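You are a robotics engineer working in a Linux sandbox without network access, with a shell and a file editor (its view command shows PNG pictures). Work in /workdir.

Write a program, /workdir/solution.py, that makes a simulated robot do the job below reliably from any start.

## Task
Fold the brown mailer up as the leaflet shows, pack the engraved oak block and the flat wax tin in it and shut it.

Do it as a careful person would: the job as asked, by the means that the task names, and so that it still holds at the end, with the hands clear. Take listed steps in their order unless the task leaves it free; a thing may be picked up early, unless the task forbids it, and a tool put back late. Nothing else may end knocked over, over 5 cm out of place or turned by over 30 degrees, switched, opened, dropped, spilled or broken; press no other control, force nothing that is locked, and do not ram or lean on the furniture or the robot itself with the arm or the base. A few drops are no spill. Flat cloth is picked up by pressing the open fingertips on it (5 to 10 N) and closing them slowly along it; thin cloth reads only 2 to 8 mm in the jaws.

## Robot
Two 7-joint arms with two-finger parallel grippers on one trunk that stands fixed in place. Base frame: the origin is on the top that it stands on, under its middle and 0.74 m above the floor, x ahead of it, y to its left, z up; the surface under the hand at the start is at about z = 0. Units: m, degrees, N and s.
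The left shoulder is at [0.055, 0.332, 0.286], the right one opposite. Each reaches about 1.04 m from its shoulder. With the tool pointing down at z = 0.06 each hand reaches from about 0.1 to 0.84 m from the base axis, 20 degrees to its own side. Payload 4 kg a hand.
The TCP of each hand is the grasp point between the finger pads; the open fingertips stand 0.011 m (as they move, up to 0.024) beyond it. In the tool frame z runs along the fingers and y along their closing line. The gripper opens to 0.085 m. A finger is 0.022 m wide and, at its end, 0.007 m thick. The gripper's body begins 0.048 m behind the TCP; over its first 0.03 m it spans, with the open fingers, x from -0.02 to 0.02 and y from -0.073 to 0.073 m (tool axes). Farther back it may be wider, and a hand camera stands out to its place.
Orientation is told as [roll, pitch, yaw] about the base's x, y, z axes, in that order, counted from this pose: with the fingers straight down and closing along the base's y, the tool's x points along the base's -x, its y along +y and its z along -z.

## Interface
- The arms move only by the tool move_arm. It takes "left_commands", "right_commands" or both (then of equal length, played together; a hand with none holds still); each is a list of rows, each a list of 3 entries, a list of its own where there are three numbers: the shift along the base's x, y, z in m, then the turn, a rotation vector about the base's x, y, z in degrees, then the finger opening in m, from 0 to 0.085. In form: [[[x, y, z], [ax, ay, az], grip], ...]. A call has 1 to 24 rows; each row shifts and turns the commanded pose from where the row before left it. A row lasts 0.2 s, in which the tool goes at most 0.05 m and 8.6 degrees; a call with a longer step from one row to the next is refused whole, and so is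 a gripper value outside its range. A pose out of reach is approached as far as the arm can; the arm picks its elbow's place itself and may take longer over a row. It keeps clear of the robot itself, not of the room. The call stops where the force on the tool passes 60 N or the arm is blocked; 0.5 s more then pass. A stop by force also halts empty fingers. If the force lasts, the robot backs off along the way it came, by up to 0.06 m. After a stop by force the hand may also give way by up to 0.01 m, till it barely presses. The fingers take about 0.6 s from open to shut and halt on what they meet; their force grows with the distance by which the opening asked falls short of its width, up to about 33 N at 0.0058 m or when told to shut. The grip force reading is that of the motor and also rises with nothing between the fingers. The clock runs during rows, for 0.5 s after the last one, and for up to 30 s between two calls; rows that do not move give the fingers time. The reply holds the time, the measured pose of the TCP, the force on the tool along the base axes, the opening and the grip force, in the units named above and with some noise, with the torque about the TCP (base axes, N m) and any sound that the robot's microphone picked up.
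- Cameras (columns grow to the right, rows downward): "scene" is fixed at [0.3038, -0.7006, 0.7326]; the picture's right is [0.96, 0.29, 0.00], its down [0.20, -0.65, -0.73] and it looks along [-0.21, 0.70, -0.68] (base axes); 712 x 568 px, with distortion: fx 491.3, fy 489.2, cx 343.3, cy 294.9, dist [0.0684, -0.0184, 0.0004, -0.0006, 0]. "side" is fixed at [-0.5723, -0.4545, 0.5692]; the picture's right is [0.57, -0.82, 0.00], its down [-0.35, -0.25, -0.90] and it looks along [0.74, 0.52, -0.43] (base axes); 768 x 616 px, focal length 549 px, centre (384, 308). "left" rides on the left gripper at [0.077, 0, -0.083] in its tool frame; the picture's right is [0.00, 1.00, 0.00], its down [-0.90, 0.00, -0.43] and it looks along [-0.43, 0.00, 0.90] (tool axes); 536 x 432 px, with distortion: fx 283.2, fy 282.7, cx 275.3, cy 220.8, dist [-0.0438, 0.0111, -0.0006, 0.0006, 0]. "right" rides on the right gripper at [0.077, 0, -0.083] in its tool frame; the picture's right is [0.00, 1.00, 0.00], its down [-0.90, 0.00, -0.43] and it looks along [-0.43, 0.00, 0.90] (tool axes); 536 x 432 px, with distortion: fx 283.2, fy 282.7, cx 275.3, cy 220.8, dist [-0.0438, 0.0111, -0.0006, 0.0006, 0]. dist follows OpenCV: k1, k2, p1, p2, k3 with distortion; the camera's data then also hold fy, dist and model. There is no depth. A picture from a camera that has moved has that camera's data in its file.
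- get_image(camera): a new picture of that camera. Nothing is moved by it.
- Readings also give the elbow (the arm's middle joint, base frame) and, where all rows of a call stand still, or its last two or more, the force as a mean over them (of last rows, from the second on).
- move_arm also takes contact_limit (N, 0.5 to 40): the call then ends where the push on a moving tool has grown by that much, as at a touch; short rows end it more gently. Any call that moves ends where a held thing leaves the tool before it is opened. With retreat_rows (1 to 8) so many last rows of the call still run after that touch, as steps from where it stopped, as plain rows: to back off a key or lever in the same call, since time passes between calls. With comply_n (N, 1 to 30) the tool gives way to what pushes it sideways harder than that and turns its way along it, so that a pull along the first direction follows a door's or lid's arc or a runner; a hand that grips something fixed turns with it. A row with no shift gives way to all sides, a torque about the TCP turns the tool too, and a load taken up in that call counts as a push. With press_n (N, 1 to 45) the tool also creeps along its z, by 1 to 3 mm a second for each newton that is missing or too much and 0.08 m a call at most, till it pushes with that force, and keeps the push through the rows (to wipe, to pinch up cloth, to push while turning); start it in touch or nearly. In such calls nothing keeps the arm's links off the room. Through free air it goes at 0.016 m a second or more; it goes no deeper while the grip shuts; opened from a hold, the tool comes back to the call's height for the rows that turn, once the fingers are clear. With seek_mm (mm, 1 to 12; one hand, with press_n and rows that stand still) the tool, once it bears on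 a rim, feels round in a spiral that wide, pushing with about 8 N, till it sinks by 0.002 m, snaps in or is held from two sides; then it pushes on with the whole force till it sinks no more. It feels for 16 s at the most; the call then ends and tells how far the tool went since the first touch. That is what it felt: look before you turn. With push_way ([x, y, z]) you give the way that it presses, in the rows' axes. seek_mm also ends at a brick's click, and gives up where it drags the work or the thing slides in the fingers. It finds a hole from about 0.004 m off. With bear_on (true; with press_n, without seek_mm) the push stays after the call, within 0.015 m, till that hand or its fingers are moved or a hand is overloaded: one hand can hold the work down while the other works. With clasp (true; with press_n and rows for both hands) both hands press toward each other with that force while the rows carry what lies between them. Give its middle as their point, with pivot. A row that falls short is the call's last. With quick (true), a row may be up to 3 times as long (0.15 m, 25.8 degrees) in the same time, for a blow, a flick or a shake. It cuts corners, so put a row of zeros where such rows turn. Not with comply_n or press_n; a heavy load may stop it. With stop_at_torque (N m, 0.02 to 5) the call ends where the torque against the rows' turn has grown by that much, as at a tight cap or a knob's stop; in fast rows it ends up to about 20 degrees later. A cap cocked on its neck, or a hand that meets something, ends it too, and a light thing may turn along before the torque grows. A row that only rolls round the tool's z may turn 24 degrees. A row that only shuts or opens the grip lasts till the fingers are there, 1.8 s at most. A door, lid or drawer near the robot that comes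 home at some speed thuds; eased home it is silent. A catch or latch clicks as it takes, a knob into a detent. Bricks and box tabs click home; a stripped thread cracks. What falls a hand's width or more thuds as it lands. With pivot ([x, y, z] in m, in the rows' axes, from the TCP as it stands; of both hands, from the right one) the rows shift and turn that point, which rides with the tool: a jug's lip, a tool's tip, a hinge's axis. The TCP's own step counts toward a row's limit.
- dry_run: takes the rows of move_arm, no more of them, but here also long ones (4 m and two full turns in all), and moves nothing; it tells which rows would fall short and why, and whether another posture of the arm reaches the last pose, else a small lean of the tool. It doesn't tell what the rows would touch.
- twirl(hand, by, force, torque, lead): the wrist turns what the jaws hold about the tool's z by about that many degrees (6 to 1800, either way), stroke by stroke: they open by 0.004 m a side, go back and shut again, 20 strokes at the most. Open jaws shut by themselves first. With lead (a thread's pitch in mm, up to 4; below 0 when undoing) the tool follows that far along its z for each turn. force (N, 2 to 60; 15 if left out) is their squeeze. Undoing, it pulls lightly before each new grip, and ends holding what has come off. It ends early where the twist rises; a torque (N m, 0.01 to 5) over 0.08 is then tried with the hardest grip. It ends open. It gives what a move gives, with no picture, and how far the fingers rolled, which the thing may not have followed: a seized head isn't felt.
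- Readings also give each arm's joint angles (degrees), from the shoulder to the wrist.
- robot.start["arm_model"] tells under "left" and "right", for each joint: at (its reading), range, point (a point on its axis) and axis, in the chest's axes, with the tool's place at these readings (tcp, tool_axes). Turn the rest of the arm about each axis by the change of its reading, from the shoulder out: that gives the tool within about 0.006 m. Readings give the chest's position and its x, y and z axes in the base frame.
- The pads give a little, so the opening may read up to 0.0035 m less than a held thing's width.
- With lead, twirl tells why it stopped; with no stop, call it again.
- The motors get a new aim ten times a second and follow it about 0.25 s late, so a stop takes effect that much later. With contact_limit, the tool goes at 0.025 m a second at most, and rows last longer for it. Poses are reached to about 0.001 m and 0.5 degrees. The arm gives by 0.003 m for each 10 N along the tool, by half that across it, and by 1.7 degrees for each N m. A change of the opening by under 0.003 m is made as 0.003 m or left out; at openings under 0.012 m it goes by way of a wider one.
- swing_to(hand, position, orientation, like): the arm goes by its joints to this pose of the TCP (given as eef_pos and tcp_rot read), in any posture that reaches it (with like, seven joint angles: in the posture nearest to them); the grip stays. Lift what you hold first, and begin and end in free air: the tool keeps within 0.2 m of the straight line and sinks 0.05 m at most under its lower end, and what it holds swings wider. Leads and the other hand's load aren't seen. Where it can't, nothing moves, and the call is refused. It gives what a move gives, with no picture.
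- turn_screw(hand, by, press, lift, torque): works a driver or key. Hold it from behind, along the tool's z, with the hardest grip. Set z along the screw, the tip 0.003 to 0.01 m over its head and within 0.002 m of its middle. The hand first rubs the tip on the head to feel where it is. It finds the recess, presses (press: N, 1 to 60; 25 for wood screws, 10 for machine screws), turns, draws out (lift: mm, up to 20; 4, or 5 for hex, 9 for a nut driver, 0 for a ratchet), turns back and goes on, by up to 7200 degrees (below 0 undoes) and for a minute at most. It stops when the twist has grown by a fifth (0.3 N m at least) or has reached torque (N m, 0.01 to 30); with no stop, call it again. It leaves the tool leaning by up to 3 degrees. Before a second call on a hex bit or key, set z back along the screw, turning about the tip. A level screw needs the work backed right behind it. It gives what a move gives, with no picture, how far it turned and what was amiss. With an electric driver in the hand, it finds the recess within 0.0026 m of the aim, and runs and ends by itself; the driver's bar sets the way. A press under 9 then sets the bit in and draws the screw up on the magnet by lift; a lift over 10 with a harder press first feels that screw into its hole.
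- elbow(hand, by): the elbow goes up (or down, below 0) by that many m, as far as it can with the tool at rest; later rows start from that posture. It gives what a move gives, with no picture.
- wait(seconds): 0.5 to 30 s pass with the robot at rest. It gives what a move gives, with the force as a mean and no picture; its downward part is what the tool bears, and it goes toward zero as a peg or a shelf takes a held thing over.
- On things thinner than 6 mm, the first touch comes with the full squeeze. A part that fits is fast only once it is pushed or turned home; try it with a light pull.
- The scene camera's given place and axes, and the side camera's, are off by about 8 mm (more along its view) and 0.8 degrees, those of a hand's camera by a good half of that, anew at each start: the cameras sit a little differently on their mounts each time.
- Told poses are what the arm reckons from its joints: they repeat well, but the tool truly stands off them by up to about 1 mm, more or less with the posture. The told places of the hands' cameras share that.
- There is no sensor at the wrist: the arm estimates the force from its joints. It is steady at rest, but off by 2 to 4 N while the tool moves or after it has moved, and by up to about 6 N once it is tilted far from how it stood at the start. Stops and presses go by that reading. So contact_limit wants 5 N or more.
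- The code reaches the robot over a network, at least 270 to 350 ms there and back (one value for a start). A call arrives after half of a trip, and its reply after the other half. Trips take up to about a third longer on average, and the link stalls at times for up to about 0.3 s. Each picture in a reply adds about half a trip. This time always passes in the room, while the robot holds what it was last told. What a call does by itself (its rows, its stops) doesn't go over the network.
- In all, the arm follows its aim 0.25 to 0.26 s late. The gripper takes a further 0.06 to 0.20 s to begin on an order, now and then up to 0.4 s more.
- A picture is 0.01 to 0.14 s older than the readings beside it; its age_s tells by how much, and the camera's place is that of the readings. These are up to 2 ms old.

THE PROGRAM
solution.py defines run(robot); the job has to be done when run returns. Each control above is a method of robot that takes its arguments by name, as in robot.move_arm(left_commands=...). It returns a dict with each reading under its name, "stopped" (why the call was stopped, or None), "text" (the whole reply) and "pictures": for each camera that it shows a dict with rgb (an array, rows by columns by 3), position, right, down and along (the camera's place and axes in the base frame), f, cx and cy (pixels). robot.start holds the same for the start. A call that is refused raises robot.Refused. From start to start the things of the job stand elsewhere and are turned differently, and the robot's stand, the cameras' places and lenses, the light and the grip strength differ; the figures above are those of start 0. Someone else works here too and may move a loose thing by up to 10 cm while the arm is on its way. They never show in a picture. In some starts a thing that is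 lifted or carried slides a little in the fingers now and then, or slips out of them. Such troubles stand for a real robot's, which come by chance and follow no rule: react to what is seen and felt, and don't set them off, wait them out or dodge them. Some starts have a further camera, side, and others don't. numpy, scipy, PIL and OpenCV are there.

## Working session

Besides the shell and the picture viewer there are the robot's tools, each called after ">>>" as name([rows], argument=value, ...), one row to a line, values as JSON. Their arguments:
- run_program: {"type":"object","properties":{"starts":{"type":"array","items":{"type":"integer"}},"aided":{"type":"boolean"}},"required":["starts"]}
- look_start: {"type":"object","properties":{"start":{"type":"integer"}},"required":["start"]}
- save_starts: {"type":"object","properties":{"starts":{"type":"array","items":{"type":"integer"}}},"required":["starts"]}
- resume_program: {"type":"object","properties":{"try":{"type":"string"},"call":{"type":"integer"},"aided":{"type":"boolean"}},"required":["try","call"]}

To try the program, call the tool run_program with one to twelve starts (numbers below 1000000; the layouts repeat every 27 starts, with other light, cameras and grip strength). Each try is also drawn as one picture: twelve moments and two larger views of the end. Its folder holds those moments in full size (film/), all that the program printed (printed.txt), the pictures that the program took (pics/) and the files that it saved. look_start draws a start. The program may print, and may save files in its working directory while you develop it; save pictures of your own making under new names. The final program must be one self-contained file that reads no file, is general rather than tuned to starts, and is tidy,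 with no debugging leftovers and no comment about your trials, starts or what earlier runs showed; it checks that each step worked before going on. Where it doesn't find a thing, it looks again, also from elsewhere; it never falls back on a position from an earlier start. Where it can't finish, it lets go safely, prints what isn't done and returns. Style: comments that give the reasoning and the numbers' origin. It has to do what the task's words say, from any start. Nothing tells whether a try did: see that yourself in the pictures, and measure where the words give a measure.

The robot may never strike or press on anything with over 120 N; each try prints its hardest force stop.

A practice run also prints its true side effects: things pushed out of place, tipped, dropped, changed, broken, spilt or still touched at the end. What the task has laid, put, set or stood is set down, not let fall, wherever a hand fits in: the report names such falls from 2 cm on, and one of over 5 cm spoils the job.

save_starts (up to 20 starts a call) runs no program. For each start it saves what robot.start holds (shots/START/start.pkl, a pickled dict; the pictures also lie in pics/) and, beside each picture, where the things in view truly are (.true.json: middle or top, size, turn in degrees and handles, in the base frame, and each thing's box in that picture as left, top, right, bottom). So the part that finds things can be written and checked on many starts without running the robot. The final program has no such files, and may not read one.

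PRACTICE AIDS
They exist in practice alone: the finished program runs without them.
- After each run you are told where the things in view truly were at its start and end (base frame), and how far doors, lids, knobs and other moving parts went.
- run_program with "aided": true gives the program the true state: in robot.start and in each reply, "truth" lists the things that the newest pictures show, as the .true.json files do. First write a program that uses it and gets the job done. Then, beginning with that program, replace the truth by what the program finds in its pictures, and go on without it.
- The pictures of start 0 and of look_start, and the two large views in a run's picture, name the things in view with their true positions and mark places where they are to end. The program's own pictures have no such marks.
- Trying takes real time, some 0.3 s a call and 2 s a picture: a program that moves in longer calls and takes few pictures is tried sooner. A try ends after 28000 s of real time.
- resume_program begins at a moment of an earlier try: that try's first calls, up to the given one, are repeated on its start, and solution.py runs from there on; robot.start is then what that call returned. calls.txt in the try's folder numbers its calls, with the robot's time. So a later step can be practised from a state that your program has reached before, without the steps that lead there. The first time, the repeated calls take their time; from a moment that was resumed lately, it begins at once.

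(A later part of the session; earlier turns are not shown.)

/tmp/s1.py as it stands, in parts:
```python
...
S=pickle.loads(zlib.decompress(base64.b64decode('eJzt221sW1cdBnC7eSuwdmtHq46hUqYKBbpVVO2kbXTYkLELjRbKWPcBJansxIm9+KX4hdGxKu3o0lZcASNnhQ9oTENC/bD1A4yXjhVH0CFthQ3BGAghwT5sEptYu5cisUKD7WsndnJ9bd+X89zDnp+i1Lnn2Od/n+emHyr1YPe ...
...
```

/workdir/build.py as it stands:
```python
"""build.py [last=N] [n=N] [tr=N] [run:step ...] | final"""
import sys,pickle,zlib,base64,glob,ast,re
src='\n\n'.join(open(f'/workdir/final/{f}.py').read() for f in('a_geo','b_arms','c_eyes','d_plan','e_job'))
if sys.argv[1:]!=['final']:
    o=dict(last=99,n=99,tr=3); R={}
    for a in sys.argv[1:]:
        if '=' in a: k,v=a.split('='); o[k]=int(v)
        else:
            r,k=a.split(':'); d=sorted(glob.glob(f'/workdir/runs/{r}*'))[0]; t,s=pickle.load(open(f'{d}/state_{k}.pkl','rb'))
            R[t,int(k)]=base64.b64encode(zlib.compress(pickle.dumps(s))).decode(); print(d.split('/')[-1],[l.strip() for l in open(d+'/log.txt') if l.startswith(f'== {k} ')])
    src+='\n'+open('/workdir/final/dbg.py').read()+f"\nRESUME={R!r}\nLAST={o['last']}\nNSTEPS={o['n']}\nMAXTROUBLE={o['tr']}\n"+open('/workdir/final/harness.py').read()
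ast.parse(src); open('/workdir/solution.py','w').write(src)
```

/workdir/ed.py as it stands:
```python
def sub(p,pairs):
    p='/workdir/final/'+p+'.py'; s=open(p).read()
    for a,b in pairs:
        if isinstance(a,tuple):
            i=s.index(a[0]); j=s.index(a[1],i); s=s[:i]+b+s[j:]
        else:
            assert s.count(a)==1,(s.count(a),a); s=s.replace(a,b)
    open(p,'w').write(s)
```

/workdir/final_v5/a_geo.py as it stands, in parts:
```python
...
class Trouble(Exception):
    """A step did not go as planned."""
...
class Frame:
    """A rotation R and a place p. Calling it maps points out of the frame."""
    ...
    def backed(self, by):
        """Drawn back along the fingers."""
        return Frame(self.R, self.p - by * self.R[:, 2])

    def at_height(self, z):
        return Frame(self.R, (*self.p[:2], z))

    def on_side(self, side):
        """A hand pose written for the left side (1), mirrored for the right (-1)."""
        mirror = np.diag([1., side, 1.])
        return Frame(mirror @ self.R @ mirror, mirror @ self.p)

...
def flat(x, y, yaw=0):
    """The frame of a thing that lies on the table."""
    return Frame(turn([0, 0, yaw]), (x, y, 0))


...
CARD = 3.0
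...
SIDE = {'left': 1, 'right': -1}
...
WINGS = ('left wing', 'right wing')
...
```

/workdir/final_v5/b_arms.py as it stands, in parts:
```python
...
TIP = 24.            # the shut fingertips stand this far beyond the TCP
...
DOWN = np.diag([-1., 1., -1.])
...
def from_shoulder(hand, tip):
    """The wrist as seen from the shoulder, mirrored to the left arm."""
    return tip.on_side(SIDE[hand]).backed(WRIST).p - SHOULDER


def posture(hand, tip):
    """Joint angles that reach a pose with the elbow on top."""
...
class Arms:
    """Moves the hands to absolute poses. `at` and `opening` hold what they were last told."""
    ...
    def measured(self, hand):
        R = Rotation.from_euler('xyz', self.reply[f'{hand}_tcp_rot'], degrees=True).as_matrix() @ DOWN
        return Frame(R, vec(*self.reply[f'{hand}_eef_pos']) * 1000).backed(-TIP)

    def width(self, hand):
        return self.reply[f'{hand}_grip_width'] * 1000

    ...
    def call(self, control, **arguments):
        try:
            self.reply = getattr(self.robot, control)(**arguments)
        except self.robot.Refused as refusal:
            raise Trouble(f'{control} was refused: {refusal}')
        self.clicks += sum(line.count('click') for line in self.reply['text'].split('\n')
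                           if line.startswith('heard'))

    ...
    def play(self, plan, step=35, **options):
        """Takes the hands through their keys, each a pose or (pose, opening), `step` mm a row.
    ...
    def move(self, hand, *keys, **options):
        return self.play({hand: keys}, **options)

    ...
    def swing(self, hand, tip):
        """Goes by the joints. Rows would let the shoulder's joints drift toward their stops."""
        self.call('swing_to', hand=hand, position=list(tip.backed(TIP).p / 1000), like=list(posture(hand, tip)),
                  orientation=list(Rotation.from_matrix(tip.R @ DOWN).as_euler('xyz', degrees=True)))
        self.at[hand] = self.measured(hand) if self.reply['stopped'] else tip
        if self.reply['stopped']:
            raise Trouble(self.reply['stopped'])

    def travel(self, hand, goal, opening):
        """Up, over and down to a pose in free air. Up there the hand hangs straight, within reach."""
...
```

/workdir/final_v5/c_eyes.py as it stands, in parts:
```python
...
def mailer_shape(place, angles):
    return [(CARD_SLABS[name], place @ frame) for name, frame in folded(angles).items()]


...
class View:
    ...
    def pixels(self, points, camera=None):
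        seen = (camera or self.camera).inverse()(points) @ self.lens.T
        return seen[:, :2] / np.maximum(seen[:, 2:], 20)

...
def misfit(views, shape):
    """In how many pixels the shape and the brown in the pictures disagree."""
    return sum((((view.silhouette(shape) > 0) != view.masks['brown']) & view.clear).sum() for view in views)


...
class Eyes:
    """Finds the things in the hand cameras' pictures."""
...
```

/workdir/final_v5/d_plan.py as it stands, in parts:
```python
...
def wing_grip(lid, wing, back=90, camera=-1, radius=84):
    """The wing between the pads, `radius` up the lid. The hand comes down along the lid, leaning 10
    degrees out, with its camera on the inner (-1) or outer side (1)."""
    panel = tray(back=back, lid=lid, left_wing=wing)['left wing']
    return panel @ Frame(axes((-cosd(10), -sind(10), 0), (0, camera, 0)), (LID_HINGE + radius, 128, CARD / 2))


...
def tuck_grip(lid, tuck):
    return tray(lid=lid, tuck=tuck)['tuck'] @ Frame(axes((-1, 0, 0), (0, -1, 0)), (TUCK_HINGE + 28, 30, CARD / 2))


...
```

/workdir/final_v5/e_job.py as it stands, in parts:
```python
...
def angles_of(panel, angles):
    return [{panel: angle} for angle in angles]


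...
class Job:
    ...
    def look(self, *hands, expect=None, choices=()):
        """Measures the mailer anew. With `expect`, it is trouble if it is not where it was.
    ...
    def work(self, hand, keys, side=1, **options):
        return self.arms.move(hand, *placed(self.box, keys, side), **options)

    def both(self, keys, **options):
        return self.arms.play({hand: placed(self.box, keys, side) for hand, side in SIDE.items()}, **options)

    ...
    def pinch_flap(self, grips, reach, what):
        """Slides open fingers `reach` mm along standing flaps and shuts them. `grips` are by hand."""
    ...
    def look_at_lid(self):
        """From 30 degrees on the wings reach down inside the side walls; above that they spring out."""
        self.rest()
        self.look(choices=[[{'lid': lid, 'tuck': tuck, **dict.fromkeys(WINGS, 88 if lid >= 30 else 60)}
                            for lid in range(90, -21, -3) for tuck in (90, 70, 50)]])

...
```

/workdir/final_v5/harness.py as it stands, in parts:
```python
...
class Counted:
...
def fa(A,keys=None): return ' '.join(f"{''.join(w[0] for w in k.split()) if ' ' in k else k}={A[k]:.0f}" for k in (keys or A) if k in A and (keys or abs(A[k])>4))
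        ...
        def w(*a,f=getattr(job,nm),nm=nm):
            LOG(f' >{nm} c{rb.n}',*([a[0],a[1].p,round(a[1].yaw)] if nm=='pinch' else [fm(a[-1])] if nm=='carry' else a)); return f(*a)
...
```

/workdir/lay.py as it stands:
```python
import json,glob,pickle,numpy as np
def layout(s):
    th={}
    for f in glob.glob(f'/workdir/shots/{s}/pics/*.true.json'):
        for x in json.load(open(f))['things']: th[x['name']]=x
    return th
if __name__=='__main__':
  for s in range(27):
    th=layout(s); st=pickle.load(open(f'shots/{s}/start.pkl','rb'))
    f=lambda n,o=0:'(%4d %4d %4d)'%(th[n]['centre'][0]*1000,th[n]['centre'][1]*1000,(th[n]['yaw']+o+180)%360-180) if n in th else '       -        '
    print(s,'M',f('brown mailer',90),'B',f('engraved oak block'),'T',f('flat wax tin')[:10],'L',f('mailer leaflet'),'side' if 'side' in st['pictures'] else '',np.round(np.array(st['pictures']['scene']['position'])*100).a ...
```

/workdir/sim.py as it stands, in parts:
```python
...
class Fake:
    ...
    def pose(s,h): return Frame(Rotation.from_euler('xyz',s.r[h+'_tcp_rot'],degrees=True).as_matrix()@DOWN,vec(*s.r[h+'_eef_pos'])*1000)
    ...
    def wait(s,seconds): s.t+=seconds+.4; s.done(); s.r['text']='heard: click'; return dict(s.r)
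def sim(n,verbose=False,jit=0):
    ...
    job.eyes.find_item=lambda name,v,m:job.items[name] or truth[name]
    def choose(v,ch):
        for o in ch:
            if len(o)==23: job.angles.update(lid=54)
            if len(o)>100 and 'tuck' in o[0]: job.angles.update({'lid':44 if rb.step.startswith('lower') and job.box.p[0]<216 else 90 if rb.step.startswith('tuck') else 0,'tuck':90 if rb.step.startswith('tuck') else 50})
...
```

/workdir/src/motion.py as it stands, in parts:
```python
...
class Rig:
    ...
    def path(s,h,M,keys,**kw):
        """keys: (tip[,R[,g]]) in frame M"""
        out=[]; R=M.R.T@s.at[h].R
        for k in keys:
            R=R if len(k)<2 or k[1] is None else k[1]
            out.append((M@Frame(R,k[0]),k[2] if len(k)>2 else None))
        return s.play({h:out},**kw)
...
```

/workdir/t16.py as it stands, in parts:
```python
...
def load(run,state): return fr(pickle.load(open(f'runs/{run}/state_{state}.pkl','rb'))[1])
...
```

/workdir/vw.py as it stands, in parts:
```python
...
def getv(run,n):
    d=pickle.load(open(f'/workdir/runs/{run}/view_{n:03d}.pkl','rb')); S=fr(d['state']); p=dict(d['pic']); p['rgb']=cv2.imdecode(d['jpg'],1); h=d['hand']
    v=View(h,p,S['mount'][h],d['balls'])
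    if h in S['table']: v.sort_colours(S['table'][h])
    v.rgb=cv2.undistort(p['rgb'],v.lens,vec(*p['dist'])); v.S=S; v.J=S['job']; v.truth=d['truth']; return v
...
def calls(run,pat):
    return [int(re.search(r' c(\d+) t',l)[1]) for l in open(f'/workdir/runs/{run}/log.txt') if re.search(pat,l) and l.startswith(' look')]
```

```bash
cd /workdir; cat > t19.py <<'E'
from vw import *
class R: pass
for n in range(27):
    r=R(); r.start=pickle.load(open(f'shots/{n}/start.pkl','rb')); a=Arms(r)
    print(n,*[f"{h[0]} {a.at[h].p.round()} span {np.linalg.norm(from_shoulder(h,a.at[h])):.0f}>{np.linalg.norm(from_shoulder(h,a.at[h].at_height(360))):.0f}" for h in SIDE])
E
python3 t19.py; ls shots | wc -l
```

```text
0 l [169. 663. 301.] span 494>538 r [373.  52. 268.] span 586>640
1 l [462. 423. 210.] span 487>580 r [376. -16. 310.] span 571>604
2 l [ 64. 801. 220.] span 542>623 r [374.  40. 289.] span 591>634
3 l [374. -40. 315.] span 606>634 r [ 447. -569.  285.] span 564>611
4 l [ 62. 677. 305.] span 495>535 r [372.  59. 264.] span 588>644
5 l [373. -49. 297.] span 600>639 r [ 392. -490.  279.] span 493>550
6 l [497. 565. 215.] span 562>643 r [375.  22. 286.] span 578>624
7 l [374. -40. 221.] span 554>634 r [ 406. -524.  272.] span 510>569
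8 l [ 65. 802. 259.] span 563>624 r [372.  57. 299.] span 605>642
9 l [ 65. 802. 263.] span 565>624 r [372.  52. 253.] span 578>640
10 l [542. -45. 273.] span 690>734 r [  64. -800.  258.] span 561>623
11 l [372. -53. 270.] span 588>641 r [ 441. -456.  294.] span 527>572
12 l [515. 558. 240.] span 585>652 r [376.  18. 293.] span 581>622
13 l [432. 616. 234.] span 547>622 r [376.  17. 208.] span 534>622
14 l [392. 459. 284.] span 487>541 r [377.   9. 264.] span 558>617
15 l [374. -38. 219.] span 553>633 r [  64. -801.  254.] span 559>623
16 l [208. 782. 246.] span 558>626 r [376.  25. 281.] span 578>626
17 l [419. 500. 265.] span 506>570 r [371.  64. 309.] span 616>647
18 l [474. 459. 250.] span 526>596 r [452. -85. 232.] span 540>617
19 l [382. 498. 309.] span 509>546 r [375.  29. 300.] span 591>628
20 l [423. 622. 232.] span 544>619 r [371.  63. 234.] span 575>646
21 l [541. -54. 302.] span 707>738 r [ 405. -582.  262.] span 528>591
22 l [431. 455. 235.] span 483>565 r [375.  31. 227.] span 552>629
23 l [439. 549. 285.] span 550>599 r [375.  30. 232.] span 554>629
24 l [454. 572. 243.] span 547>617 r [376.  31. 234.] span 556>629
25 l [ 62. 677. 313.] span 501>536 r [376.  10. 307.] span 584>617
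26 l [ 90. 800. 229.] span 547>623 r [374.  32. 255.] span 567>630
27
```

```bash
cd /workdir; cat > /tmp/p1.py <<'E'
import sys; sys.path.insert(0,'/workdir')
from ed import sub
sub('b_arms',[(("    def swing(self, hand, tip):","    def travel("),'''    def swing(self, hand, tip):
        """Goes by the joints, since rows let the shoulder's joints drift toward their stops.

        Where the robot finds no such way, as right beside its other arm, it goes straight."""
        try:
            self.call('swing_to', hand=hand, position=list(tip.backed(TIP).p / 1000), like=list(posture(hand, tip)),
                      orientation=list(Rotation.from_matrix(tip.R @ DOWN).as_euler('xyz', degrees=True)))
        except Trouble:
            self.move(hand, tip)
            return
        self.at[hand] = self.measured(hand) if self.reply['stopped'] else tip
        if self.reply['stopped']:
            raise Trouble(self.reply['stopped'])

''')])
sub('e_job',[
(("        Each of the `choices` lists","        self.box, self.angles = self.eyes.follow_mailer"),'''        Each of the `choices` lists sets of angles that some panels may have."""
        views = [self.eyes.view(hand) for hand in hands or SIDE]
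        before, believed = self.box, self.angles
        self.choose(views, choices, believed)
'''),
(("        self.choose(views, choices)\n\n    def choose","    def approach"),'''        self.choose(views, choices, believed)

    def choose(self, views, choices, believed):
        """Takes the angles with which the silhouette suits the pictures best.

        A panel seen nearly edge-on says little, so each degree off the belief counts as 3 pixels."""
        def cost(option):
            return (misfit(views, mailer_shape(self.box, {**self.angles, **option}))
                    + 3 * sum(abs(angle - believed.get(name, 0)) for name, angle in option.items()))

        for options in choices:
            self.angles = {**self.angles, **min(options, key=cost)}

'''),
("        self.arms.play({hand: [(self.arms.at[hand].at_height(360), 85)] for hand in SIDE})\n",
"        self.arms.play({hand: [(Frame(at.R, (min(at.p[0], 470), at.p[1], 360)), 85)]   # up, and within reach\n                        for hand, at in self.arms.at.items()})\n"),
("self.choose([self.eyes.view('left')], [angles_of('lid', range(0, 90, 4))])","self.choose([self.eyes.view('left')], [angles_of('lid', range(0, 90, 4))], {'lid': 55})"),
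("        if self.angles['back'] < 60:\n","        if self.angles['back'] < 50:\n"),
("""        if self.angles['back'] < 76:
            raise Trouble('the back wall leans out too far')""","""        if self.angles['back'] < 65 or self.angles['lid'] > -12:
            raise Trouble('the back wall was not folded all the way')"""),
("""            self.work(hand, [pose(0, 100, -3, 0, 0, 0)], side, step=1.5)""","""            self.work(hand, [pose(0, 100, -3, 0, 0, 0)], side, step=1.5, contact_limit=40)"""),
(("        lid = self.angles['lid']\n        self.pinch_flap({hand: self.box @ wing_grip","        self.both([wing_grip(0, wing) for wing in (90"),'''        # The open fingers take in 30 degrees to either side, so a second go suits flat and creased wings.
        lid, start = self.angles['lid'], 30 * any(wing in self.angles for wing in WINGS)
        self.pinch_flap({hand: self.box @ wing_grip(lid, start).on_side(side) for hand, side in SIDE.items()},
                        125, 'a wing')
        self.angles.update(dict.fromkeys(WINGS, 60))
        self.both([wing_grip(lid * (1 - wing / 105), wing) for wing in range(start + 15, 106, 15)])
        self.arms.wait(3)
        self.check_flap(SIDE, 'a wing')
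'''),
("        self.angles.update({'lid': 0, **dict.fromkeys(WINGS, 60)})\n","        self.angles['lid'] = 0\n"),
("""        if not all(1.2 < self.arms.width(hand) < 2 * CARD for hand in grips):
            raise Trouble(f'{what} is not between the fingers')
""","""        self.check_flap(grips, what)
"""),
("""    def check_pinch(self):
        if not 1.2 < self.arms.width(self.holder) < 2 * CARD:
            raise Trouble('the front wall is not between the fingers')
""","""    def check_flap(self, hands, what):
        if not all(1.2 < self.arms.width(hand) < 2 * CARD for hand in hands):
            raise Trouble(f'{what} is not between the fingers')

    def check_pinch(self):
        self.check_flap([self.holder], 'the front wall')
"""),
("""        self.pinch_flap({'left': self.box @ tuck_grip(self.angles['lid'], 0)}, 75, 'the tuck')
""","""        self.pinch_flap({'left': self.box @ tuck_grip(self.angles['lid'], 20 * ('tuck' in self.angles))}, 75, 'the tuck')
        self.angles['tuck'] = 50
"""),
("""        self.arms.wait(3)
        self.work('left', [tuck_grip(-50, 86)""","""        self.arms.wait(3)
        self.check_flap(['left'], 'the tuck')
        self.work('left', [tuck_grip(-50, 86)"""),
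("self.angles.update(lid=-25, tuck=55)","self.angles['lid'] = -15"),
("        if self.angles['tuck'] < 35:","        if self.angles['tuck'] < 25:"),
("""        self.box = self.box @ flat(-9, 0)   # the push on the lid slides the box
""","""        self.box = self.box @ flat(-9, 0)   # the push on the lid slides the box
        self.angles.update({'lid': 42, **dict.fromkeys(WINGS, 88)})
"""),
("""        self.look_at_lid()
        if self.angles['lid'] < 85 or self.angles['tuck'] < 90:
""","""        self.angles.update(lid=90, tuck=90)
        self.look_at_lid()
        if self.angles['lid'] < 83 or self.angles['tuck'] < 70:
"""),
])
E
python3 /tmp/p1.py; sed -i 's/def choose(v,ch):/def choose(v,ch,b=None):/' sim.py
cat > t20.py <<'E'
"""replay recorded looks with the current choose"""
from vw import *
import sys
def replay(run,pat,two,choices,upd={},idx=0):
    c=calls(run,pat)
    if len(c)<=idx: return
    n=c[idx]; V=[getv(run,m) for m in ((n-1,n) if two else (n,))]
    j=Job.__new__(Job); vars(j).update(V[0].J); j.angles={**j.angles,**upd}
    class E:
        view=lambda s,h:[v for v in V if v.hand==h][0]
        follow_mailer=staticmethod(Eyes.follow_mailer)
    class A: at=V[0].S['at']; width=lambda s,h:3
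    j.eyes=E(); j.arms=A(); j.look(*[v.hand for v in V],choices=choices)
    keys=[k for o in choices for k in o[0]]
    return fa(j.angles,keys)
lidc=[[{'lid': lid, 'tuck': tuck, **dict.fromkeys(WINGS, 88 if lid >= 30 else 60)} for lid in range(90, -21, -3) for tuck in (90, 70, 50)]]
for run in sys.argv[1:]:
    print(run,'|',replay(run,r'\[front',1,[angles_of('front',range(0,100,5))]),'|',
      replay(run,r'\[back',0,[[{'back':b,'lid':s-b} for b in range(0,100,6) for s in range(24,110,6)]]),'|',
      replay(run,r'\[back',0,[[{'back':b,'lid':s-b} for b in range(40,96,4) for s in range(24,100,6)]],idx=1),'|',
      replay(run,r'\[lw',1,[angles_of(w,range(0,90,10)) for w in WINGS]),'|',
      replay(run,r'\[tuck',0,[angles_of('tuck',range(0,90,5))],dict(lid=-15,tuck=50)),'|',
      replay(run,r'\[lid=\S+ tuck',1,lidc,{'lid':42,**dict.fromkeys(WINGS,88)},1),'|',
      replay(run,r'\[lid=\S+ tuck',1,lidc,{'lid':90,'tuck':90},2),'| neg:',
      replay(run,r'\[lid=\S+ tuck',1,lidc,{'lid':42,**dict.fromkeys(WINGS,88)},0),'|',
      replay(run,r'\[lid=\S+ tuck',1,lidc,{'lid':90,'tuck':90},1),'|',
      replay(run,r'\[back',0,[[{'back':b,'lid':s-b} for b in range(40,96,4) for s in range(24,100,6)]],dict(back=84,lid=-42),idx=0),flush=True)
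E
python3 t20.py 074_start{0,7,5,2,21,11}
```

```text
Traceback (most recent call last):
  File "/workdir/t20.py", line 18, in <module>
    print(run,'|',replay(run,r'\[front',1,[angles_of('front',range(0,100,5))]),'|',
                  ~~~~~~^^^^^^^^^^^^^^^^^^^^^^^^^^^^^^^^^^^^^^^^^^^^^^^^^^^^^^
  File "/workdir/t20.py", line 15, in replay
    return fa(j.angles,keys)
           ^^
NameError: name 'fa' is not defined. Did you mean: 'f'?
```

```bash
cd /workdir; cat >> vw.py <<'E'
def fa(A,keys=None): return ' '.join(f"{''.join(w[0] for w in k.split()) if ' ' in k else k[0]}={A[k]:.0f}" for k in (keys or A) if k in A and (keys or abs(A[k])>4))
E
python3 t20.py 074_start{0,7,5,2,21,11}
```

```text
074_start0 | f=75 | b=72 l=6 | b=80 l=-26 | lw=60 rw=60 | t=45 | l=42 t=50 lw=88 rw=88 | l=90 t=90 lw=88 rw=88 | neg: l=-3 t=50 lw=60 rw=60 | l=42 t=50 lw=88 rw=88 | b=72 l=6
074_start7 | f=75 | b=72 l=0 | b=80 l=-32 | lw=60 rw=60 | None | None | None | neg: None | None | b=72 l=0
074_start5 | f=75 | b=72 l=0 | b=88 l=-46 | lw=60 rw=60 | t=45 | l=42 t=50 lw=88 rw=88 | l=90 t=90 lw=88 rw=88 | neg: l=-3 t=50 lw=60 rw=60 | l=42 t=50 lw=88 rw=88 | b=76 l=-4
074_start2 | f=75 | b=72 l=6 | b=80 l=-26 | lw=60 rw=60 | t=45 | l=45 t=50 lw=88 rw=88 | l=90 t=90 lw=88 rw=88 | neg: l=-3 t=50 lw=60 rw=60 | l=45 t=50 lw=88 rw=88 | b=72 l=6
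074_start21 | f=80 | b=72 l=0 | b=84 l=-36 | lw=60 rw=60 | t=45 | l=45 t=50 lw=88 rw=88 | l=90 t=90 lw=88 rw=88 | neg: l=-3 t=50 lw=60 rw=60 | l=45 t=50 lw=88 rw=88 | b=68 l=4
074_start11 | f=80 | b=72 l=0 | b=80 l=-26 | lw=60 rw=60 | t=40 | l=45 t=50 lw=88 rw=88 | l=90 t=90 lw=88 rw=88 | neg: l=-3 t=50 lw=60 rw=60 | l=45 t=50 lw=88 rw=88 | b=68 l=4
```

```bash
cd /workdir; python3 sim.py 10 21 7 2>&1 | cut -c1-200 | head; python3 build.py tr=3; cat > lg.sh <<'E'
#!/bin/bash
# lg.sh RUN : short digest
for d in /workdir/runs/$1_*; do echo "## $(basename $d) $(tail -1 $d/log.txt)"; grep -v "^ *$" $d/printed.txt | cut -c1-200 | head -8; awk '/^==/{h=$0} /!!|GAVE|Traceback/{print h " :: " $0} /force \{/{ if (match($0,/[45][0-9]\.[0-9 ]\]/)) print h " :: " $0}' $d/log.txt | cut -c1-190 | head -8; done
E
chmod +x lg.sh
```

```text
10 (204.5,-94.0,153.0) block>[ 188. -552.] tin>[  20. -580.] pr25 pr-45 pl45 pr-45 block>box tin>box pr-55 pr-55 906 cpu4
21 (120.0,-135.0,177.0) block>[ 216. -552.] tin>[ 104. -580.] pl0 pr25 pr25 pr-45 pl45 pr-45 block>box tin>box pr-55 pr-55 948 cpu7
7 (126.4,-115.1,3.0) block>[  20. -580.] cage pr25 pr-45 pl45 pr-45 block>box tin>None tin>[ 244. -524.] tin>box pr-55 pr-55 939 cpu4
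('crease the back wall', 'l', 'wall') (0, 10, array([259., 214.,  36.])) 3
('fold in the left ears', 'r', 'trunk') (-10, 10, array([124.,  23.,   5.])) 3
('crease the tuck', 'l', 'other') (-7, 10, array([359.,  85., 144.])) 3
```

>>> run_program(starts=[1,3,4,6,7,8], aided=true)

```text
start 1: the program ran to its end; ended at 1349 s after 479 calls; force stops 0; side effects: none; picture: runs/075_start1/film.png
truly, at the start (base frame, m): brown mailer middle [0.137, 0.046, 0.002], turned -87.0 degrees; engraved oak block middle [0.353, 0.367, 0.01], turned -67.0 degrees; brown mailer inside top [0.141, 0.046, 0.003], turned -87.0 degrees; flat wax tin middle [0.255, -0.182, 0.01], turned -105.0 degrees; brown mailer right lid wing middle [0.331, -0.062, 0.002], turned to 0.0 degrees (shut 90.0, open 0.0); brown mailer tuck flap middle [0.415, 0.059, 0.002], turned to -0.0 degrees (shut 90.0, open 0.0); brown mailer lid middle [0.325, 0.055, 0.002], turned to -0.0 degrees (shut 90.0, open 0.0); brown mailer right back ear middle [0.236, -0.077, 0.002], turned to 0.0 degrees (shut 90.0, open 0.0); brown mailer back wall middle [0.232, 0.05, 0.002], turned to -0.0 degrees (shut 90.0, open 0.0); brown mailer left lid wing middle [0.32, 0.172, 0.002], turned to 0.0 degrees (shut 90.0, open 0.0); mailer leaflet middle [0.437, -0.311, 0.133], turned -93.0 degrees; brown mailer right outer wall middle [0.143, -0.091, 0.002], turned to 0.0 degrees (shut 90.0, open 0.0); brown mailer left back ear middle [0.224, 0.178, 0.002], turned to 0.0 degrees (shut 90.0, open 0.0); brown mailer right wall top middle [0.145, -0.128, 0.002], turned to 0.0 degrees (shut 90.0, open 0.0); brown mailer right inner wall middle [0.146, -0.164, 0.002], turned to 0.0 degrees (shut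 90.0, open 0.0); brown mailer left inner wall middle [0.127, 0.256, 0.002], turned to 0.0 degrees (shut 90.0, open 0.0)
truly, at the end (base frame, m): brown mailer middle [0.208, 0.019, 0.002], turned -90.0 degrees; flat wax tin middle [0.201, 0.057, 0.013], turned 66.0 degrees; mailer leaflet middle [0.437, -0.311, 0.133], turned -93.0 degrees; brown mailer left wall top middle [0.207, 0.119, 0.069], turned to 81.7 degrees (shut 90.0, open 0.0); brown mailer right wall top middle [0.209, -0.081, 0.069], turned to 79.0 degrees (shut 90.0, open 0.0); brown mailer left back ear middle [0.24, 0.119, 0.033], turned to 89.6 degrees (shut 90.0, open 0.0); brown mailer left lid wing middle [0.207, 0.111, 0.043], turned to 89.1 degrees (shut 90.0, open 0.0); brown mailer left outer wall middle [0.207, 0.123, 0.035], turned to 89.6 degrees (shut 90.0, open 0.0); brown mailer left inner wall middle [0.207, 0.115, 0.037], turned to 97.7 degrees (shut 90.0, open 0.0); brown mailer right back ear middle [0.242, -0.081, 0.033], turned to 89.6 degrees (shut 90.0, open 0.0); brown mailer right lid wing middle [0.209, -0.073, 0.043], turned to 89.1 degrees (shut 90.0, open 0.0); brown mailer right outer wall middle [0.209, -0.084, 0.035], turned to 89.7 degrees (shut 90.0, open 0.0); brown mailer right inner wall middle [0.209, -0.077, 0.037], turned to 100.3 degrees (shut 90.0, open 0.0); brown mailer lid middle [0.208, 0.019, 0.068], turned to 89.5 degrees (shut 90.0, open 0.0); brown mailer right front ear middle [0.174, -0.081, 0.034], turned to 89.6 degrees (shut 90.0, open 0.0); brown mailer back wall middle [0.269, 0.02, 0.035], turned to 91.0 degrees (shut 90.0, open 0.0)
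truly, parts that move: brown mailer right lid wing turns from 90 (shut) to 0 (open) degrees: 0 at the start, -0.2 to 104.4 on the way, 89.1 at the end; brown mailer tuck flap turns from 90 (shut) to 0 (open) degrees: -0 at the start, -0 to 111.7 on the way, 90.2 at the end; brown mailer lid turns from 90 (shut) to 0 (open) degrees: -0 at the start, -87.6 to 104.2 on the way, 89.5 at the end; brown mailer right back ear turns from 90 (shut) to 0 (open) degrees: 0 at the start, -77.6 to 143.5 on the way, 89.6 at the end; brown mailer back wall turns from 90 (shut) to 0 (open) degrees: -0 at the start, -0.8 to 161.8 on the way, 91 at the end; brown mailer left lid wing turns from 90 (shut) to 0 (open) degrees: 0 at the start, -1 to 105.1 on the way, 89.1 at the end; brown mailer right outer wall turns from 90 (shut) to 0 (open) degrees: 0 at the start, -1.2 to 90 on the way, 89.7 at the end; brown mailer left back ear turns from 90 (shut) to 0 (open) degrees: 0 at the start, -77.6 to 144.1 on the way, 89.6 at the end
Trying to raise the front wall: the tin is not in the fingers.
DONE

start 3: the program ran to its end; ended at 210 s after 77 calls; force stops 1, the hardest at 60 N; side effects: none; picture: runs/075_start3/film.png
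truly, at the start (base frame, m): brown mailer middle [0.196, -0.142, 0.002], turned 109.0 degrees; engraved oak block middle [0.207, -0.478, 0.01], turned -158.0 degrees; brown mailer inside top [0.192, -0.143, 0.003], turned 109.0 degrees; flat wax tin middle [0.05, 0.234, 0.01], turned -102.0 degrees; brown mailer front wall middle [0.286, -0.111, 0.002], turned to 0.0 degrees (shut 90.0, open 0.0); brown mailer right front ear middle [0.244, 0.009, 0.002], turned to -0.0 degrees (shut 90.0, open 0.0); brown mailer left front ear middle [0.326, -0.233, 0.002], turned to -0.0 degrees (shut 90.0, open 0.0); brown mailer right outer wall middle [0.152, -0.012, 0.002], turned to 0.0 degrees (shut 90.0, open 0.0); brown mailer right wall top middle [0.14, 0.023, 0.002], turned to 0.0 degrees (shut 90.0, open 0.0); brown mailer left inner wall middle [0.263, -0.341, 0.002], turned to 0.0 degrees (shut 90.0, open 0.0); brown mailer right inner wall middle [0.129, 0.057, 0.002], turned to 0.0 degrees (shut 90.0, open 0.0); brown mailer left outer wall middle [0.24, -0.272, 0.002], turned to 0.0 degrees (shut 90.0, open 0.0); brown mailer left wall top middle [0.252, -0.307, 0.002], turned to 0.0 degrees (shut 90.0, open 0.0)
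truly, at the end (base frame, m): brown mailer middle [0.137, -0.166, 0.002], turned 112.0 degrees; engraved oak block middle [0.217, -0.551, 0.01], turned -135.0 degrees; brown mailer inside top [0.133, -0.167, 0.003], turned 112.0 degrees; flat wax tin middle [0.02, -0.59, 0.01], turned -117.0 degrees; brown mailer front wall middle [0.209, -0.136, 0.031], turned to 60.6 degrees (shut 90.0, open 0.0); brown mailer right front ear middle [0.161, -0.018, 0.03], turned to 0.0 degrees (shut 90.0, open 0.0); brown mailer left front ear middle [0.257, -0.255, 0.03], turned to -0.0 degrees (shut 90.0, open 0.0); brown mailer right outer wall middle [0.086, -0.039, 0.002], turned to -0.0 degrees (shut 90.0, open 0.0); brown mailer right wall top middle [0.072, -0.004, 0.002], turned to 0.0 degrees (shut 90.0, open 0.0); brown mailer left outer wall middle [0.188, -0.293, 0.002], turned to -0.0 degrees (shut 90.0, open 0.0); brown mailer back wall middle [0.049, -0.201, 0.002], turned to 0.0 degrees (shut 90.0, open 0.0); brown mailer right inner wall middle [0.058, 0.029, 0.002], turned to 0.0 degrees (shut 90.0, open 0.0); brown mailer left wall top middle [0.202, -0.327, 0.002], turned to 0.0 degrees (shut 90.0, open 0.0); brown mailer right back ear middle [0.002, -0.083, 0.002], turned to 0.1 degrees (shut 90.0, open 0.0); brown mailer left back ear middle [0.098, -0.319, 0.002], turned to 0.0 degrees (shut 90.0, open 0.0); brown mailer left inner wall middle [0.216, -0.36, 0.002], turned to 0.0 degrees (shut 90.0, open 0.0)
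truly, parts that move: brown mailer front wall turns from 90 (shut) to 0 (open) degrees: 0 at the start, 0 to 108.9 on the way, 60.6 at the end; brown mailer right front ear turns from 90 (shut) to 0 (open) degrees: -0 at the start, -0 to -0 on the way, 0 at the end; brown mailer left front ear turns from 90 (shut) to 0 (open) degrees: -0 at the start, -0 to -0 on the way, -0 at the end; brown mailer right outer wall turns from 90 (shut) to 0 (open) degrees: 0 at the start, 0 to 0.6 on the way, -0 at the end; brown mailer right wall top turns from 90 (shut) to 0 (open) degrees: 0 at the start, 0 to 0 on the way, 0 at the end; brown mailer left inner wall turns from 90 (shut) to 0 (open) degrees: 0 at the start, 0 to 0 on the way, 0 at the end; brown mailer right inner wall turns from 90 (shut) to 0 (open) degrees: 0 at the start, 0 to 0 on the way, 0 at the end; brown mailer left outer wall turns from 90 (shut) to 0 (open) degrees: 0 at the start, 0 to 0.4 on the way, -0 at the end
Trying to raise the front wall: stopped in row 4 (right hand): the force on the tool passed its limit at 60 N (the readings are from after the stop); the commanded pose is now the measured one.
Backing off: out of reach.
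Trying to raise the front wall: the mailer is not to be made out in the pictures.
Backing off: out of reach.
Trying to raise the front wall: the mailer is not to be made out in the pictures.
Backing off: out of reach.
Trying to raise the front wall: the mailer is not to be made out in the pictures.

start 4: the program ran to its end; ended at 1316 s after 481 calls; force stops 0; side effects: none; picture: runs/075_start4/film.png
truly, at the start (base frame, m): brown mailer middle [0.21, 0.18, 0.002], turned 66.0 degrees; engraved oak block middle [0.07, -0.149, 0.01], turned -175.0 degrees; brown mailer inside top [0.207, 0.182, 0.003], turned 66.0 degrees; flat wax tin middle [0.14, 0.617, 0.01], turned 138.0 degrees; mailer leaflet middle [-0.107, 0.618, 0.133], turned 82.0 degrees; brown mailer front wall middle [0.297, 0.142, 0.002], turned to 0.0 degrees (shut 90.0, open 0.0); brown mailer left front ear middle [0.245, 0.026, 0.002], turned to -0.0 degrees (shut 90.0, open 0.0); brown mailer right front ear middle [0.347, 0.26, 0.002], turned to -0.0 degrees (shut 90.0, open 0.0); brown mailer left outer wall middle [0.156, 0.054, 0.002], turned to 0.0 degrees (shut 90.0, open 0.0); brown mailer left wall top middle [0.141, 0.021, 0.002], turned to 0.0 degrees (shut 90.0, open 0.0); brown mailer left inner wall middle [0.126, -0.013, 0.002], turned to 0.0 degrees (shut 90.0, open 0.0); brown mailer right outer wall middle [0.265, 0.306, 0.002], turned to 0.0 degrees (shut 90.0, open 0.0); brown mailer right wall top middle [0.28, 0.339, 0.002], turned to 0.0 degrees (shut 90.0, open 0.0); brown mailer back wall middle [0.123, 0.218, 0.002], turned to -0.0 degrees (shut 90.0, open 0.0); brown mailer left back ear middle [0.074, 0.101, 0.002], turned to 0.0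 degrees (shut 90.0, open 0.0); brown mailer right inner wall middle [0.294, 0.373, 0.002], turned to 0.0 degrees (shut 90.0, open 0.0)
truly, at the end (base frame, m): brown mailer middle [0.208, 0.02, 0.002], turned -90.0 degrees; engraved oak block middle [0.214, -0.007, 0.013], turned -1.0 degrees; brown mailer inside top [0.212, 0.02, 0.003], turned -90.0 degrees; flat wax tin middle [0.2, 0.062, 0.013], turned -88.0 degrees; brown mailer left wall top middle [0.209, 0.121, 0.069], turned to 82.5 degrees (shut 90.0, open 0.0); brown mailer right wall top middle [0.208, -0.08, 0.069], turned to 79.8 degrees (shut 90.0, open 0.0); brown mailer left back ear middle [0.242, 0.12, 0.033], turned to 89.6 degrees (shut 90.0, open 0.0); brown mailer left lid wing middle [0.208, 0.113, 0.043], turned to 89.1 degrees (shut 90.0, open 0.0); brown mailer left outer wall middle [0.209, 0.124, 0.035], turned to 89.6 degrees (shut 90.0, open 0.0); brown mailer left inner wall middle [0.209, 0.117, 0.036], turned to 96.8 degrees (shut 90.0, open 0.0); brown mailer right back ear middle [0.241, -0.08, 0.033], turned to 89.6 degrees (shut 90.0, open 0.0); brown mailer left front ear middle [0.174, 0.121, 0.034], turned to 89.5 degrees (shut 90.0, open 0.0); brown mailer right lid wing middle [0.208, -0.072, 0.043], turned to 89.1 degrees (shut 90.0, open 0.0); brown mailer right outer wall middle [0.208, -0.083, 0.035], turned to 89.7 degrees (shut 90.0, open 0.0); brown mailer right inner wall middle [0.208, -0.076, 0.037], turned to 99.5 degrees (shut 90.0, open 0.0); brown mailer lid middle [0.209, 0.02, 0.068], turned to 89.2 degrees (shut 90.0, open 0.0)
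truly, parts that move: brown mailer front wall turns from 90 (shut) to 0 (open) degrees: 0 at the start, 0 to 132.2 on the way, 89.2 at the end; brown mailer left front ear turns from 90 (shut) to 0 (open) degrees: -0 at the start, -0.1 to 146 on the way, 89.5 at the end; brown mailer right front ear turns from 90 (shut) to 0 (open) degrees: -0 at the start, -0 to 144.3 on the way, 89.6 at the end; brown mailer left outer wall turns from 90 (shut) to 0 (open) degrees: 0 at the start, 0 to 89.9 on the way, 89.6 at the end; brown mailer left wall top turns from 90 (shut) to 0 (open) degrees: 0 at the start, 0 to 98.3 on the way, 82.5 at the end; brown mailer left inner wall turns from 90 (shut) to 0 (open) degrees: 0 at the start, 0 to 106.6 on the way, 96.8 at the end; brown mailer right outer wall turns from 90 (shut) to 0 (open) degrees: 0 at the start, -1.1 to 90.3 on the way, 89.7 at the end; brown mailer right wall top turns from 90 (shut) to 0 (open) degrees: 0 at the start, 0 to 82.3 on the way, 79.8 at the end
Trying to raise the front wall: the front wall did not stay up.
DONE

start 6: the program ran to its end; ended at 1252 s after 436 calls; force stops 0; side effects: none; picture: runs/075_start6/film.png
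truly, at the start (base frame, m): brown mailer middle [0.116, 0.157, 0.002], turned -90.0 degrees; engraved oak block middle [0.272, 0.565, 0.01], turned -87.0 degrees; brown mailer inside top [0.12, 0.157, 0.003], turned -90.0 degrees; flat wax tin middle [0.156, -0.213, 0.01], turned -157.0 degrees; brown mailer right lid wing middle [0.305, 0.041, 0.002], turned to 0.0 degrees (shut 90.0, open 0.0); mailer leaflet middle [0.428, -0.216, 0.133], turned -95.0 degrees; brown mailer tuck flap middle [0.394, 0.158, 0.002], turned to -0.0 degrees (shut 90.0, open 0.0); brown mailer lid middle [0.304, 0.158, 0.002], turned to -0.0 degrees (shut 90.0, open 0.0); brown mailer right back ear middle [0.21, 0.03, 0.002], turned to 0.0 degrees (shut 90.0, open 0.0); brown mailer back wall middle [0.211, 0.157, 0.002], turned to -0.0 degrees (shut 90.0, open 0.0); brown mailer right outer wall middle [0.116, 0.02, 0.002], turned to 0.0 degrees (shut 90.0, open 0.0); brown mailer right wall top middle [0.116, -0.017, 0.002], turned to 0.0 degrees (shut 90.0, open 0.0); brown mailer left lid wing middle [0.305, 0.275, 0.002], turned to 0.0 degrees (shut 90.0, open 0.0); brown mailer right inner wall middle [0.116, -0.053, 0.002], turned to 0.0 degrees (shut 90.0, open 0.0); brown mailer left back ear middle [0.209, 0.285, 0.002], turned to 0.0 degrees (shut 90.0, open 0.0)
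truly, at the end (base frame, m): brown mailer middle [0.208, 0.02, 0.002], turned -90.0 degrees; engraved oak block middle [0.217, -0.006, 0.013], turned 0.0 degrees; brown mailer inside top [0.212, 0.02, 0.003], turned -90.0 degrees; flat wax tin middle [0.205, 0.06, 0.013], turned 67.0 degrees; mailer leaflet middle [0.431, -0.22, 0.133], turned -96.0 degrees; brown mailer left wall top middle [0.209, 0.121, 0.069], turned to 82.7 degrees (shut 90.0, open 0.0); brown mailer right wall top middle [0.207, -0.08, 0.069], turned to 82.9 degrees (shut 90.0, open 0.0); brown mailer left back ear middle [0.242, 0.12, 0.033], turned to 89.6 degrees (shut 90.0, open 0.0); brown mailer left lid wing middle [0.209, 0.113, 0.042], turned to 89.1 degrees (shut 90.0, open 0.0); brown mailer left outer wall middle [0.209, 0.124, 0.035], turned to 89.6 degrees (shut 90.0, open 0.0); brown mailer left inner wall middle [0.209, 0.117, 0.036], turned to 96.6 degrees (shut 90.0, open 0.0); brown mailer right back ear middle [0.241, -0.08, 0.033], turned to 89.6 degrees (shut 90.0, open 0.0); brown mailer left front ear middle [0.174, 0.121, 0.034], turned to 89.5 degrees (shut 90.0, open 0.0); brown mailer right lid wing middle [0.208, -0.072, 0.042], turned to 89.1 degrees (shut 90.0, open 0.0); brown mailer right outer wall middle [0.207, -0.083, 0.035], turned to 89.6 degrees (shut 90.0, open 0.0); brown mailer right inner wall middle [0.207, -0.076, 0.036], turned to 96.4 degrees (shut 90.0, open 0.0)
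truly, parts that move: brown mailer right lid wing turns from 90 (shut) to 0 (open) degrees: 0 at the start, 0 to 104.2 on the way, 89.1 at the end; brown mailer tuck flap turns from 90 (shut) to 0 (open) degrees: -0 at the start, -0.7 to 112.5 on the way, 89.6 at the end; brown mailer lid turns from 90 (shut) to 0 (open) degrees: -0 at the start, -87.1 to 107.1 on the way, 90 at the end; brown mailer right back ear turns from 90 (shut) to 0 (open) degrees: 0 at the start, -77.4 to 146.4 on the way, 89.6 at the end; brown mailer back wall turns from 90 (shut) to 0 (open) degrees: -0 at the start, -0.8 to 161.8 on the way, 90.9 at the end; brown mailer right outer wall turns from 90 (shut) to 0 (open) degrees: 0 at the start, -1.2 to 90 on the way, 89.6 at the end; brown mailer right wall top turns from 90 (shut) to 0 (open) degrees: 0 at the start, 0 to 97.9 on the way, 82.9 at the end; brown mailer left lid wing turns from 90 (shut) to 0 (open) degrees: 0 at the start, -1.3 to 105.1 on the way, 89.1 at the end
DONE

start 7: the program ran to its end; ended at 1320 s after 460 calls; force stops 0; side effects: none; picture: runs/075_start7/film.png
truly, at the start (base frame, m): brown mailer middle [0.126, -0.115, 0.002], turned -87.0 degrees; engraved oak block middle [0.062, 0.181, 0.01], turned 60.0 degrees; brown mailer inside top [0.13, -0.115, 0.003], turned -87.0 degrees; flat wax tin middle [0.195, -0.444, 0.01], turned -146.0 degrees; mailer leaflet middle [0.382, -0.574, 0.133], turned -96.0 degrees; brown mailer tuck flap middle [0.404, -0.101, 0.002], turned to -0.0 degrees (shut 90.0, open 0.0); brown mailer left lid wing middle [0.309, 0.012, 0.002], turned to 0.0 degrees (shut 90.0, open 0.0); brown mailer lid middle [0.315, -0.105, 0.002], turned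 to -0.0 degrees (shut 90.0, open 0.0); brown mailer back wall middle [0.221, -0.11, 0.002], turned to -0.0 degrees (shut 90.0, open 0.0); brown mailer left back ear middle [0.213, 0.017, 0.002], turned to 0.0 degrees (shut 90.0, open 0.0); brown mailer right lid wing middle [0.321, -0.222, 0.002], turned to 0.0 degrees (shut 90.0, open 0.0); brown mailer right back ear middle [0.227, -0.238, 0.002], turned to 0.0 degrees (shut 90.0, open 0.0); brown mailer left outer wall middle [0.119, 0.022, 0.002], turned to 0.0 degrees (shut 90.0, open 0.0); brown mailer left wall top middle [0.117, 0.058, 0.002], turned to 0.0 degrees (shut 90.0, open 0.0); brown mailer left inner wall middle [0.115, 0.095, 0.002], turned to 0.0 degrees (shut 90.0, open 0.0); brown mailer right outer wall middle [0.134, -0.252, 0.002], turned to 0.0 degrees (shut 90.0, open 0.0)
truly, at the end (base frame, m): brown mailer middle [0.212, 0.02, 0.002], turned -90.0 degrees; flat wax tin middle [0.212, 0.062, 0.013], turned -11.0 degrees; brown mailer left wall top middle [0.212, 0.12, 0.069], turned to 82.0 degrees (shut 90.0, open 0.0); brown mailer right wall top middle [0.213, -0.08, 0.069], turned to 79.4 degrees (shut 90.0, open 0.0); brown mailer left back ear middle [0.246, 0.12, 0.033], turned to 89.6 degrees (shut 90.0, open 0.0); brown mailer left lid wing middle [0.212, 0.112, 0.044], turned to 89.1 degrees (shut 90.0, open 0.0); brown mailer left outer wall middle [0.212, 0.124, 0.035], turned to 89.6 degrees (shut 90.0, open 0.0); brown mailer left inner wall middle [0.212, 0.116, 0.036], turned to 97.3 degrees (shut 90.0, open 0.0); brown mailer right back ear middle [0.246, -0.08, 0.033], turned to 89.6 degrees (shut 90.0, open 0.0); brown mailer right lid wing middle [0.212, -0.072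, 0.044], turned to 89.1 degrees (shut 90.0, open 0.0); brown mailer right outer wall middle [0.213, -0.083, 0.035], turned to 89.7 degrees (shut 90.0, open 0.0); brown mailer right inner wall middle [0.213, -0.076, 0.037], turned to 99.9 degrees (shut 90.0, open 0.0); brown mailer lid middle [0.213, 0.02, 0.069], turned to 88.9 degrees (shut 90.0, open 0.0); brown mailer right front ear middle [0.178, -0.08, 0.034], turned to 89.6 degrees (shut 90.0, open 0.0); brown mailer back wall middle [0.273, 0.02, 0.035], turned to 91.0 degrees (shut 90.0, open 0.0); mailer leaflet middle [0.387, -0.574, 0.133], turned -97.0 degrees
truly, parts that move: brown mailer tuck flap turns from 90 (shut) to 0 (open) degrees: -0 at the start, -0.5 to 107.6 on the way, 90.8 at the end; brown mailer left lid wing turns from 90 (shut) to 0 (open) degrees: 0 at the start, -1.6 to 105.1 on the way, 89.1 at the end; brown mailer lid turns from 90 (shut) to 0 (open) degrees: -0 at the start, -87.6 to 106.9 on the way, 88.9 at the end; brown mailer back wall turns from 90 (shut) to 0 (open) degrees: -0 at the start, -0.6 to 161.9 on the way, 91 at the end; brown mailer left back ear turns from 90 (shut) to 0 (open) degrees: 0 at the start, -77.1 to 145.2 on the way, 89.6 at the end; brown mailer right lid wing turns from 90 (shut) to 0 (open) degrees: 0 at the start, -0.2 to 104 on the way, 89.1 at the end; brown mailer right back ear turns from 90 (shut) to 0 (open) degrees: 0 at the start, -77.1 to 142.5 on the way, 89.6 at the end; brown mailer left outer wall turns from 90 (shut) to 0 (open) degrees: 0 at the start, 0 to 89.9 on the way, 89.6 at the end
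DONE

start 8: the program ran to its end; ended at 1257 s after 451 calls; force stops 0; side effects: none; picture: runs/075_start8/film.png
truly, at the start (base frame, m): brown mailer middle [0.201, 0.117, 0.002], turned -117.0 degrees; engraved oak block middle [0.173, 0.425, 0.01], turned -132.0 degrees; brown mailer inside top [0.204, 0.115, 0.003], turned -117.0 degrees; flat wax tin middle [0.242, -0.147, 0.01], turned -178.0 degrees; brown mailer lid middle [0.368, 0.031, 0.002], turned to -0.0 degrees (shut 90.0, open 0.0); brown mailer back wall middle [0.285, 0.073, 0.002], turned to -0.0 degrees (shut 90.0, open 0.0); brown mailer left lid wing middle [0.422, 0.134, 0.002], turned to 0.0 degrees (shut 90.0, open 0.0); brown mailer tuck flap middle [0.448, -0.01, 0.002], turned to -0.0 degrees (shut 90.0, open 0.0); brown mailer left back ear middle [0.342, 0.187, 0.002], turned to 0.0 degrees (shut 90.0, open 0.0); brown mailer right lid wing middle [0.315, -0.074, 0.002], turned to 0.0 degrees (shut 90.0, open 0.0); brown mailer right back ear middle [0.226, -0.039, 0.002], turned to 0.0 degrees (shut 90.0, open 0.0); brown mailer left outer wall middle [0.263, 0.239, 0.002], turned to 0.0 degrees (shut 90.0, open 0.0); brown mailer left wall top middle [0.28, 0.271, 0.002], turned to 0.0 degrees (shut 90.0, open 0.0); brown mailer right outer wall middle [0.138, -0.005, 0.002], turned to 0.0 degrees (shut 90.0, open 0.0); brown mailer left inner wall middle [0.297, 0.304, 0.002], turned to 0.0 degrees (shut 90.0, open 0.0); brown mailer right wall top middle [0.121, -0.038, 0.002], turned to 0.0 degrees (shut 90.0, open 0.0)
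truly, at the end (base frame, m): brown mailer middle [0.21, 0.021, 0.002], turned -90.0 degrees; engraved oak block middle [0.219, -0.003, 0.013], turned 0.0 degrees; brown mailer inside top [0.214, 0.021, 0.003], turned -90.0 degrees; flat wax tin middle [0.205, 0.06, 0.013], turned -39.0 degrees; mailer leaflet middle [0.441, -0.326, 0.133], turned -96.0 degrees; brown mailer left wall top middle [0.211, 0.122, 0.069], turned to 83.6 degrees (shut 90.0, open 0.0); brown mailer right wall top middle [0.21, -0.079, 0.069], turned to 78.7 degrees (shut 90.0, open 0.0); brown mailer left back ear middle [0.244, 0.121, 0.033], turned to 89.6 degrees (shut 90.0, open 0.0); brown mailer left lid wing middle [0.211, 0.114, 0.043], turned to 89.1 degrees (shut 90.0, open 0.0); brown mailer left outer wall middle [0.211, 0.125, 0.035], turned to 89.6 degrees (shut 90.0, open 0.0); brown mailer left inner wall middle [0.211, 0.118, 0.036], turned to 95.8 degrees (shut 90.0, open 0.0); brown mailer left front ear middle [0.176, 0.122, 0.034], turned to 89.5 degrees (shut 90.0, open 0.0); brown mailer right back ear middle [0.243, -0.079, 0.033], turned to 89.6 degrees (shut 90.0, open 0.0); brown mailer right lid wing middle [0.21, -0.071, 0.043], turned to 89.1 degrees (shut 90.0, open 0.0); brown mailer right outer wall middle [0.21, -0.082, 0.035], turned to 89.7 degrees (shut 90.0, open 0.0); brown mailer right inner wall middle [0.21, -0.075, 0.037], turned to 100.6 degrees (shut 90.0, open 0.0)
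truly, parts that move: brown mailer lid turns from 90 (shut) to 0 (open) degrees: -0 at the start, -87.4 to 104.7 on the way, 89.5 at the end; brown mailer back wall turns from 90 (shut) to 0 (open) degrees: -0 at the start, -0.8 to 161.8 on the way, 91 at the end; brown mailer left lid wing turns from 90 (shut) to 0 (open) degrees: 0 at the start, -1 to 105.8 on the way, 89.1 at the end; brown mailer tuck flap turns from 90 (shut) to 0 (open) degrees: -0 at the start, -0 to 108 on the way, 90.1 at the end; brown mailer left back ear turns from 90 (shut) to 0 (open) degrees: 0 at the start, -77.5 to 144.5 on the way, 89.6 at the end; brown mailer right lid wing turns from 90 (shut) to 0 (open) degrees: 0 at the start, 0 to 103.5 on the way, 89.1 at the end; brown mailer right back ear turns from 90 (shut) to 0 (open) degrees: 0 at the start, -77.5 to 144.4 on the way, 89.6 at the end; brown mailer left outer wall turns from 90 (shut) to 0 (open) degrees: 0 at the start, 0 to 89.9 on the way, 89.6 at the end
DONE
```

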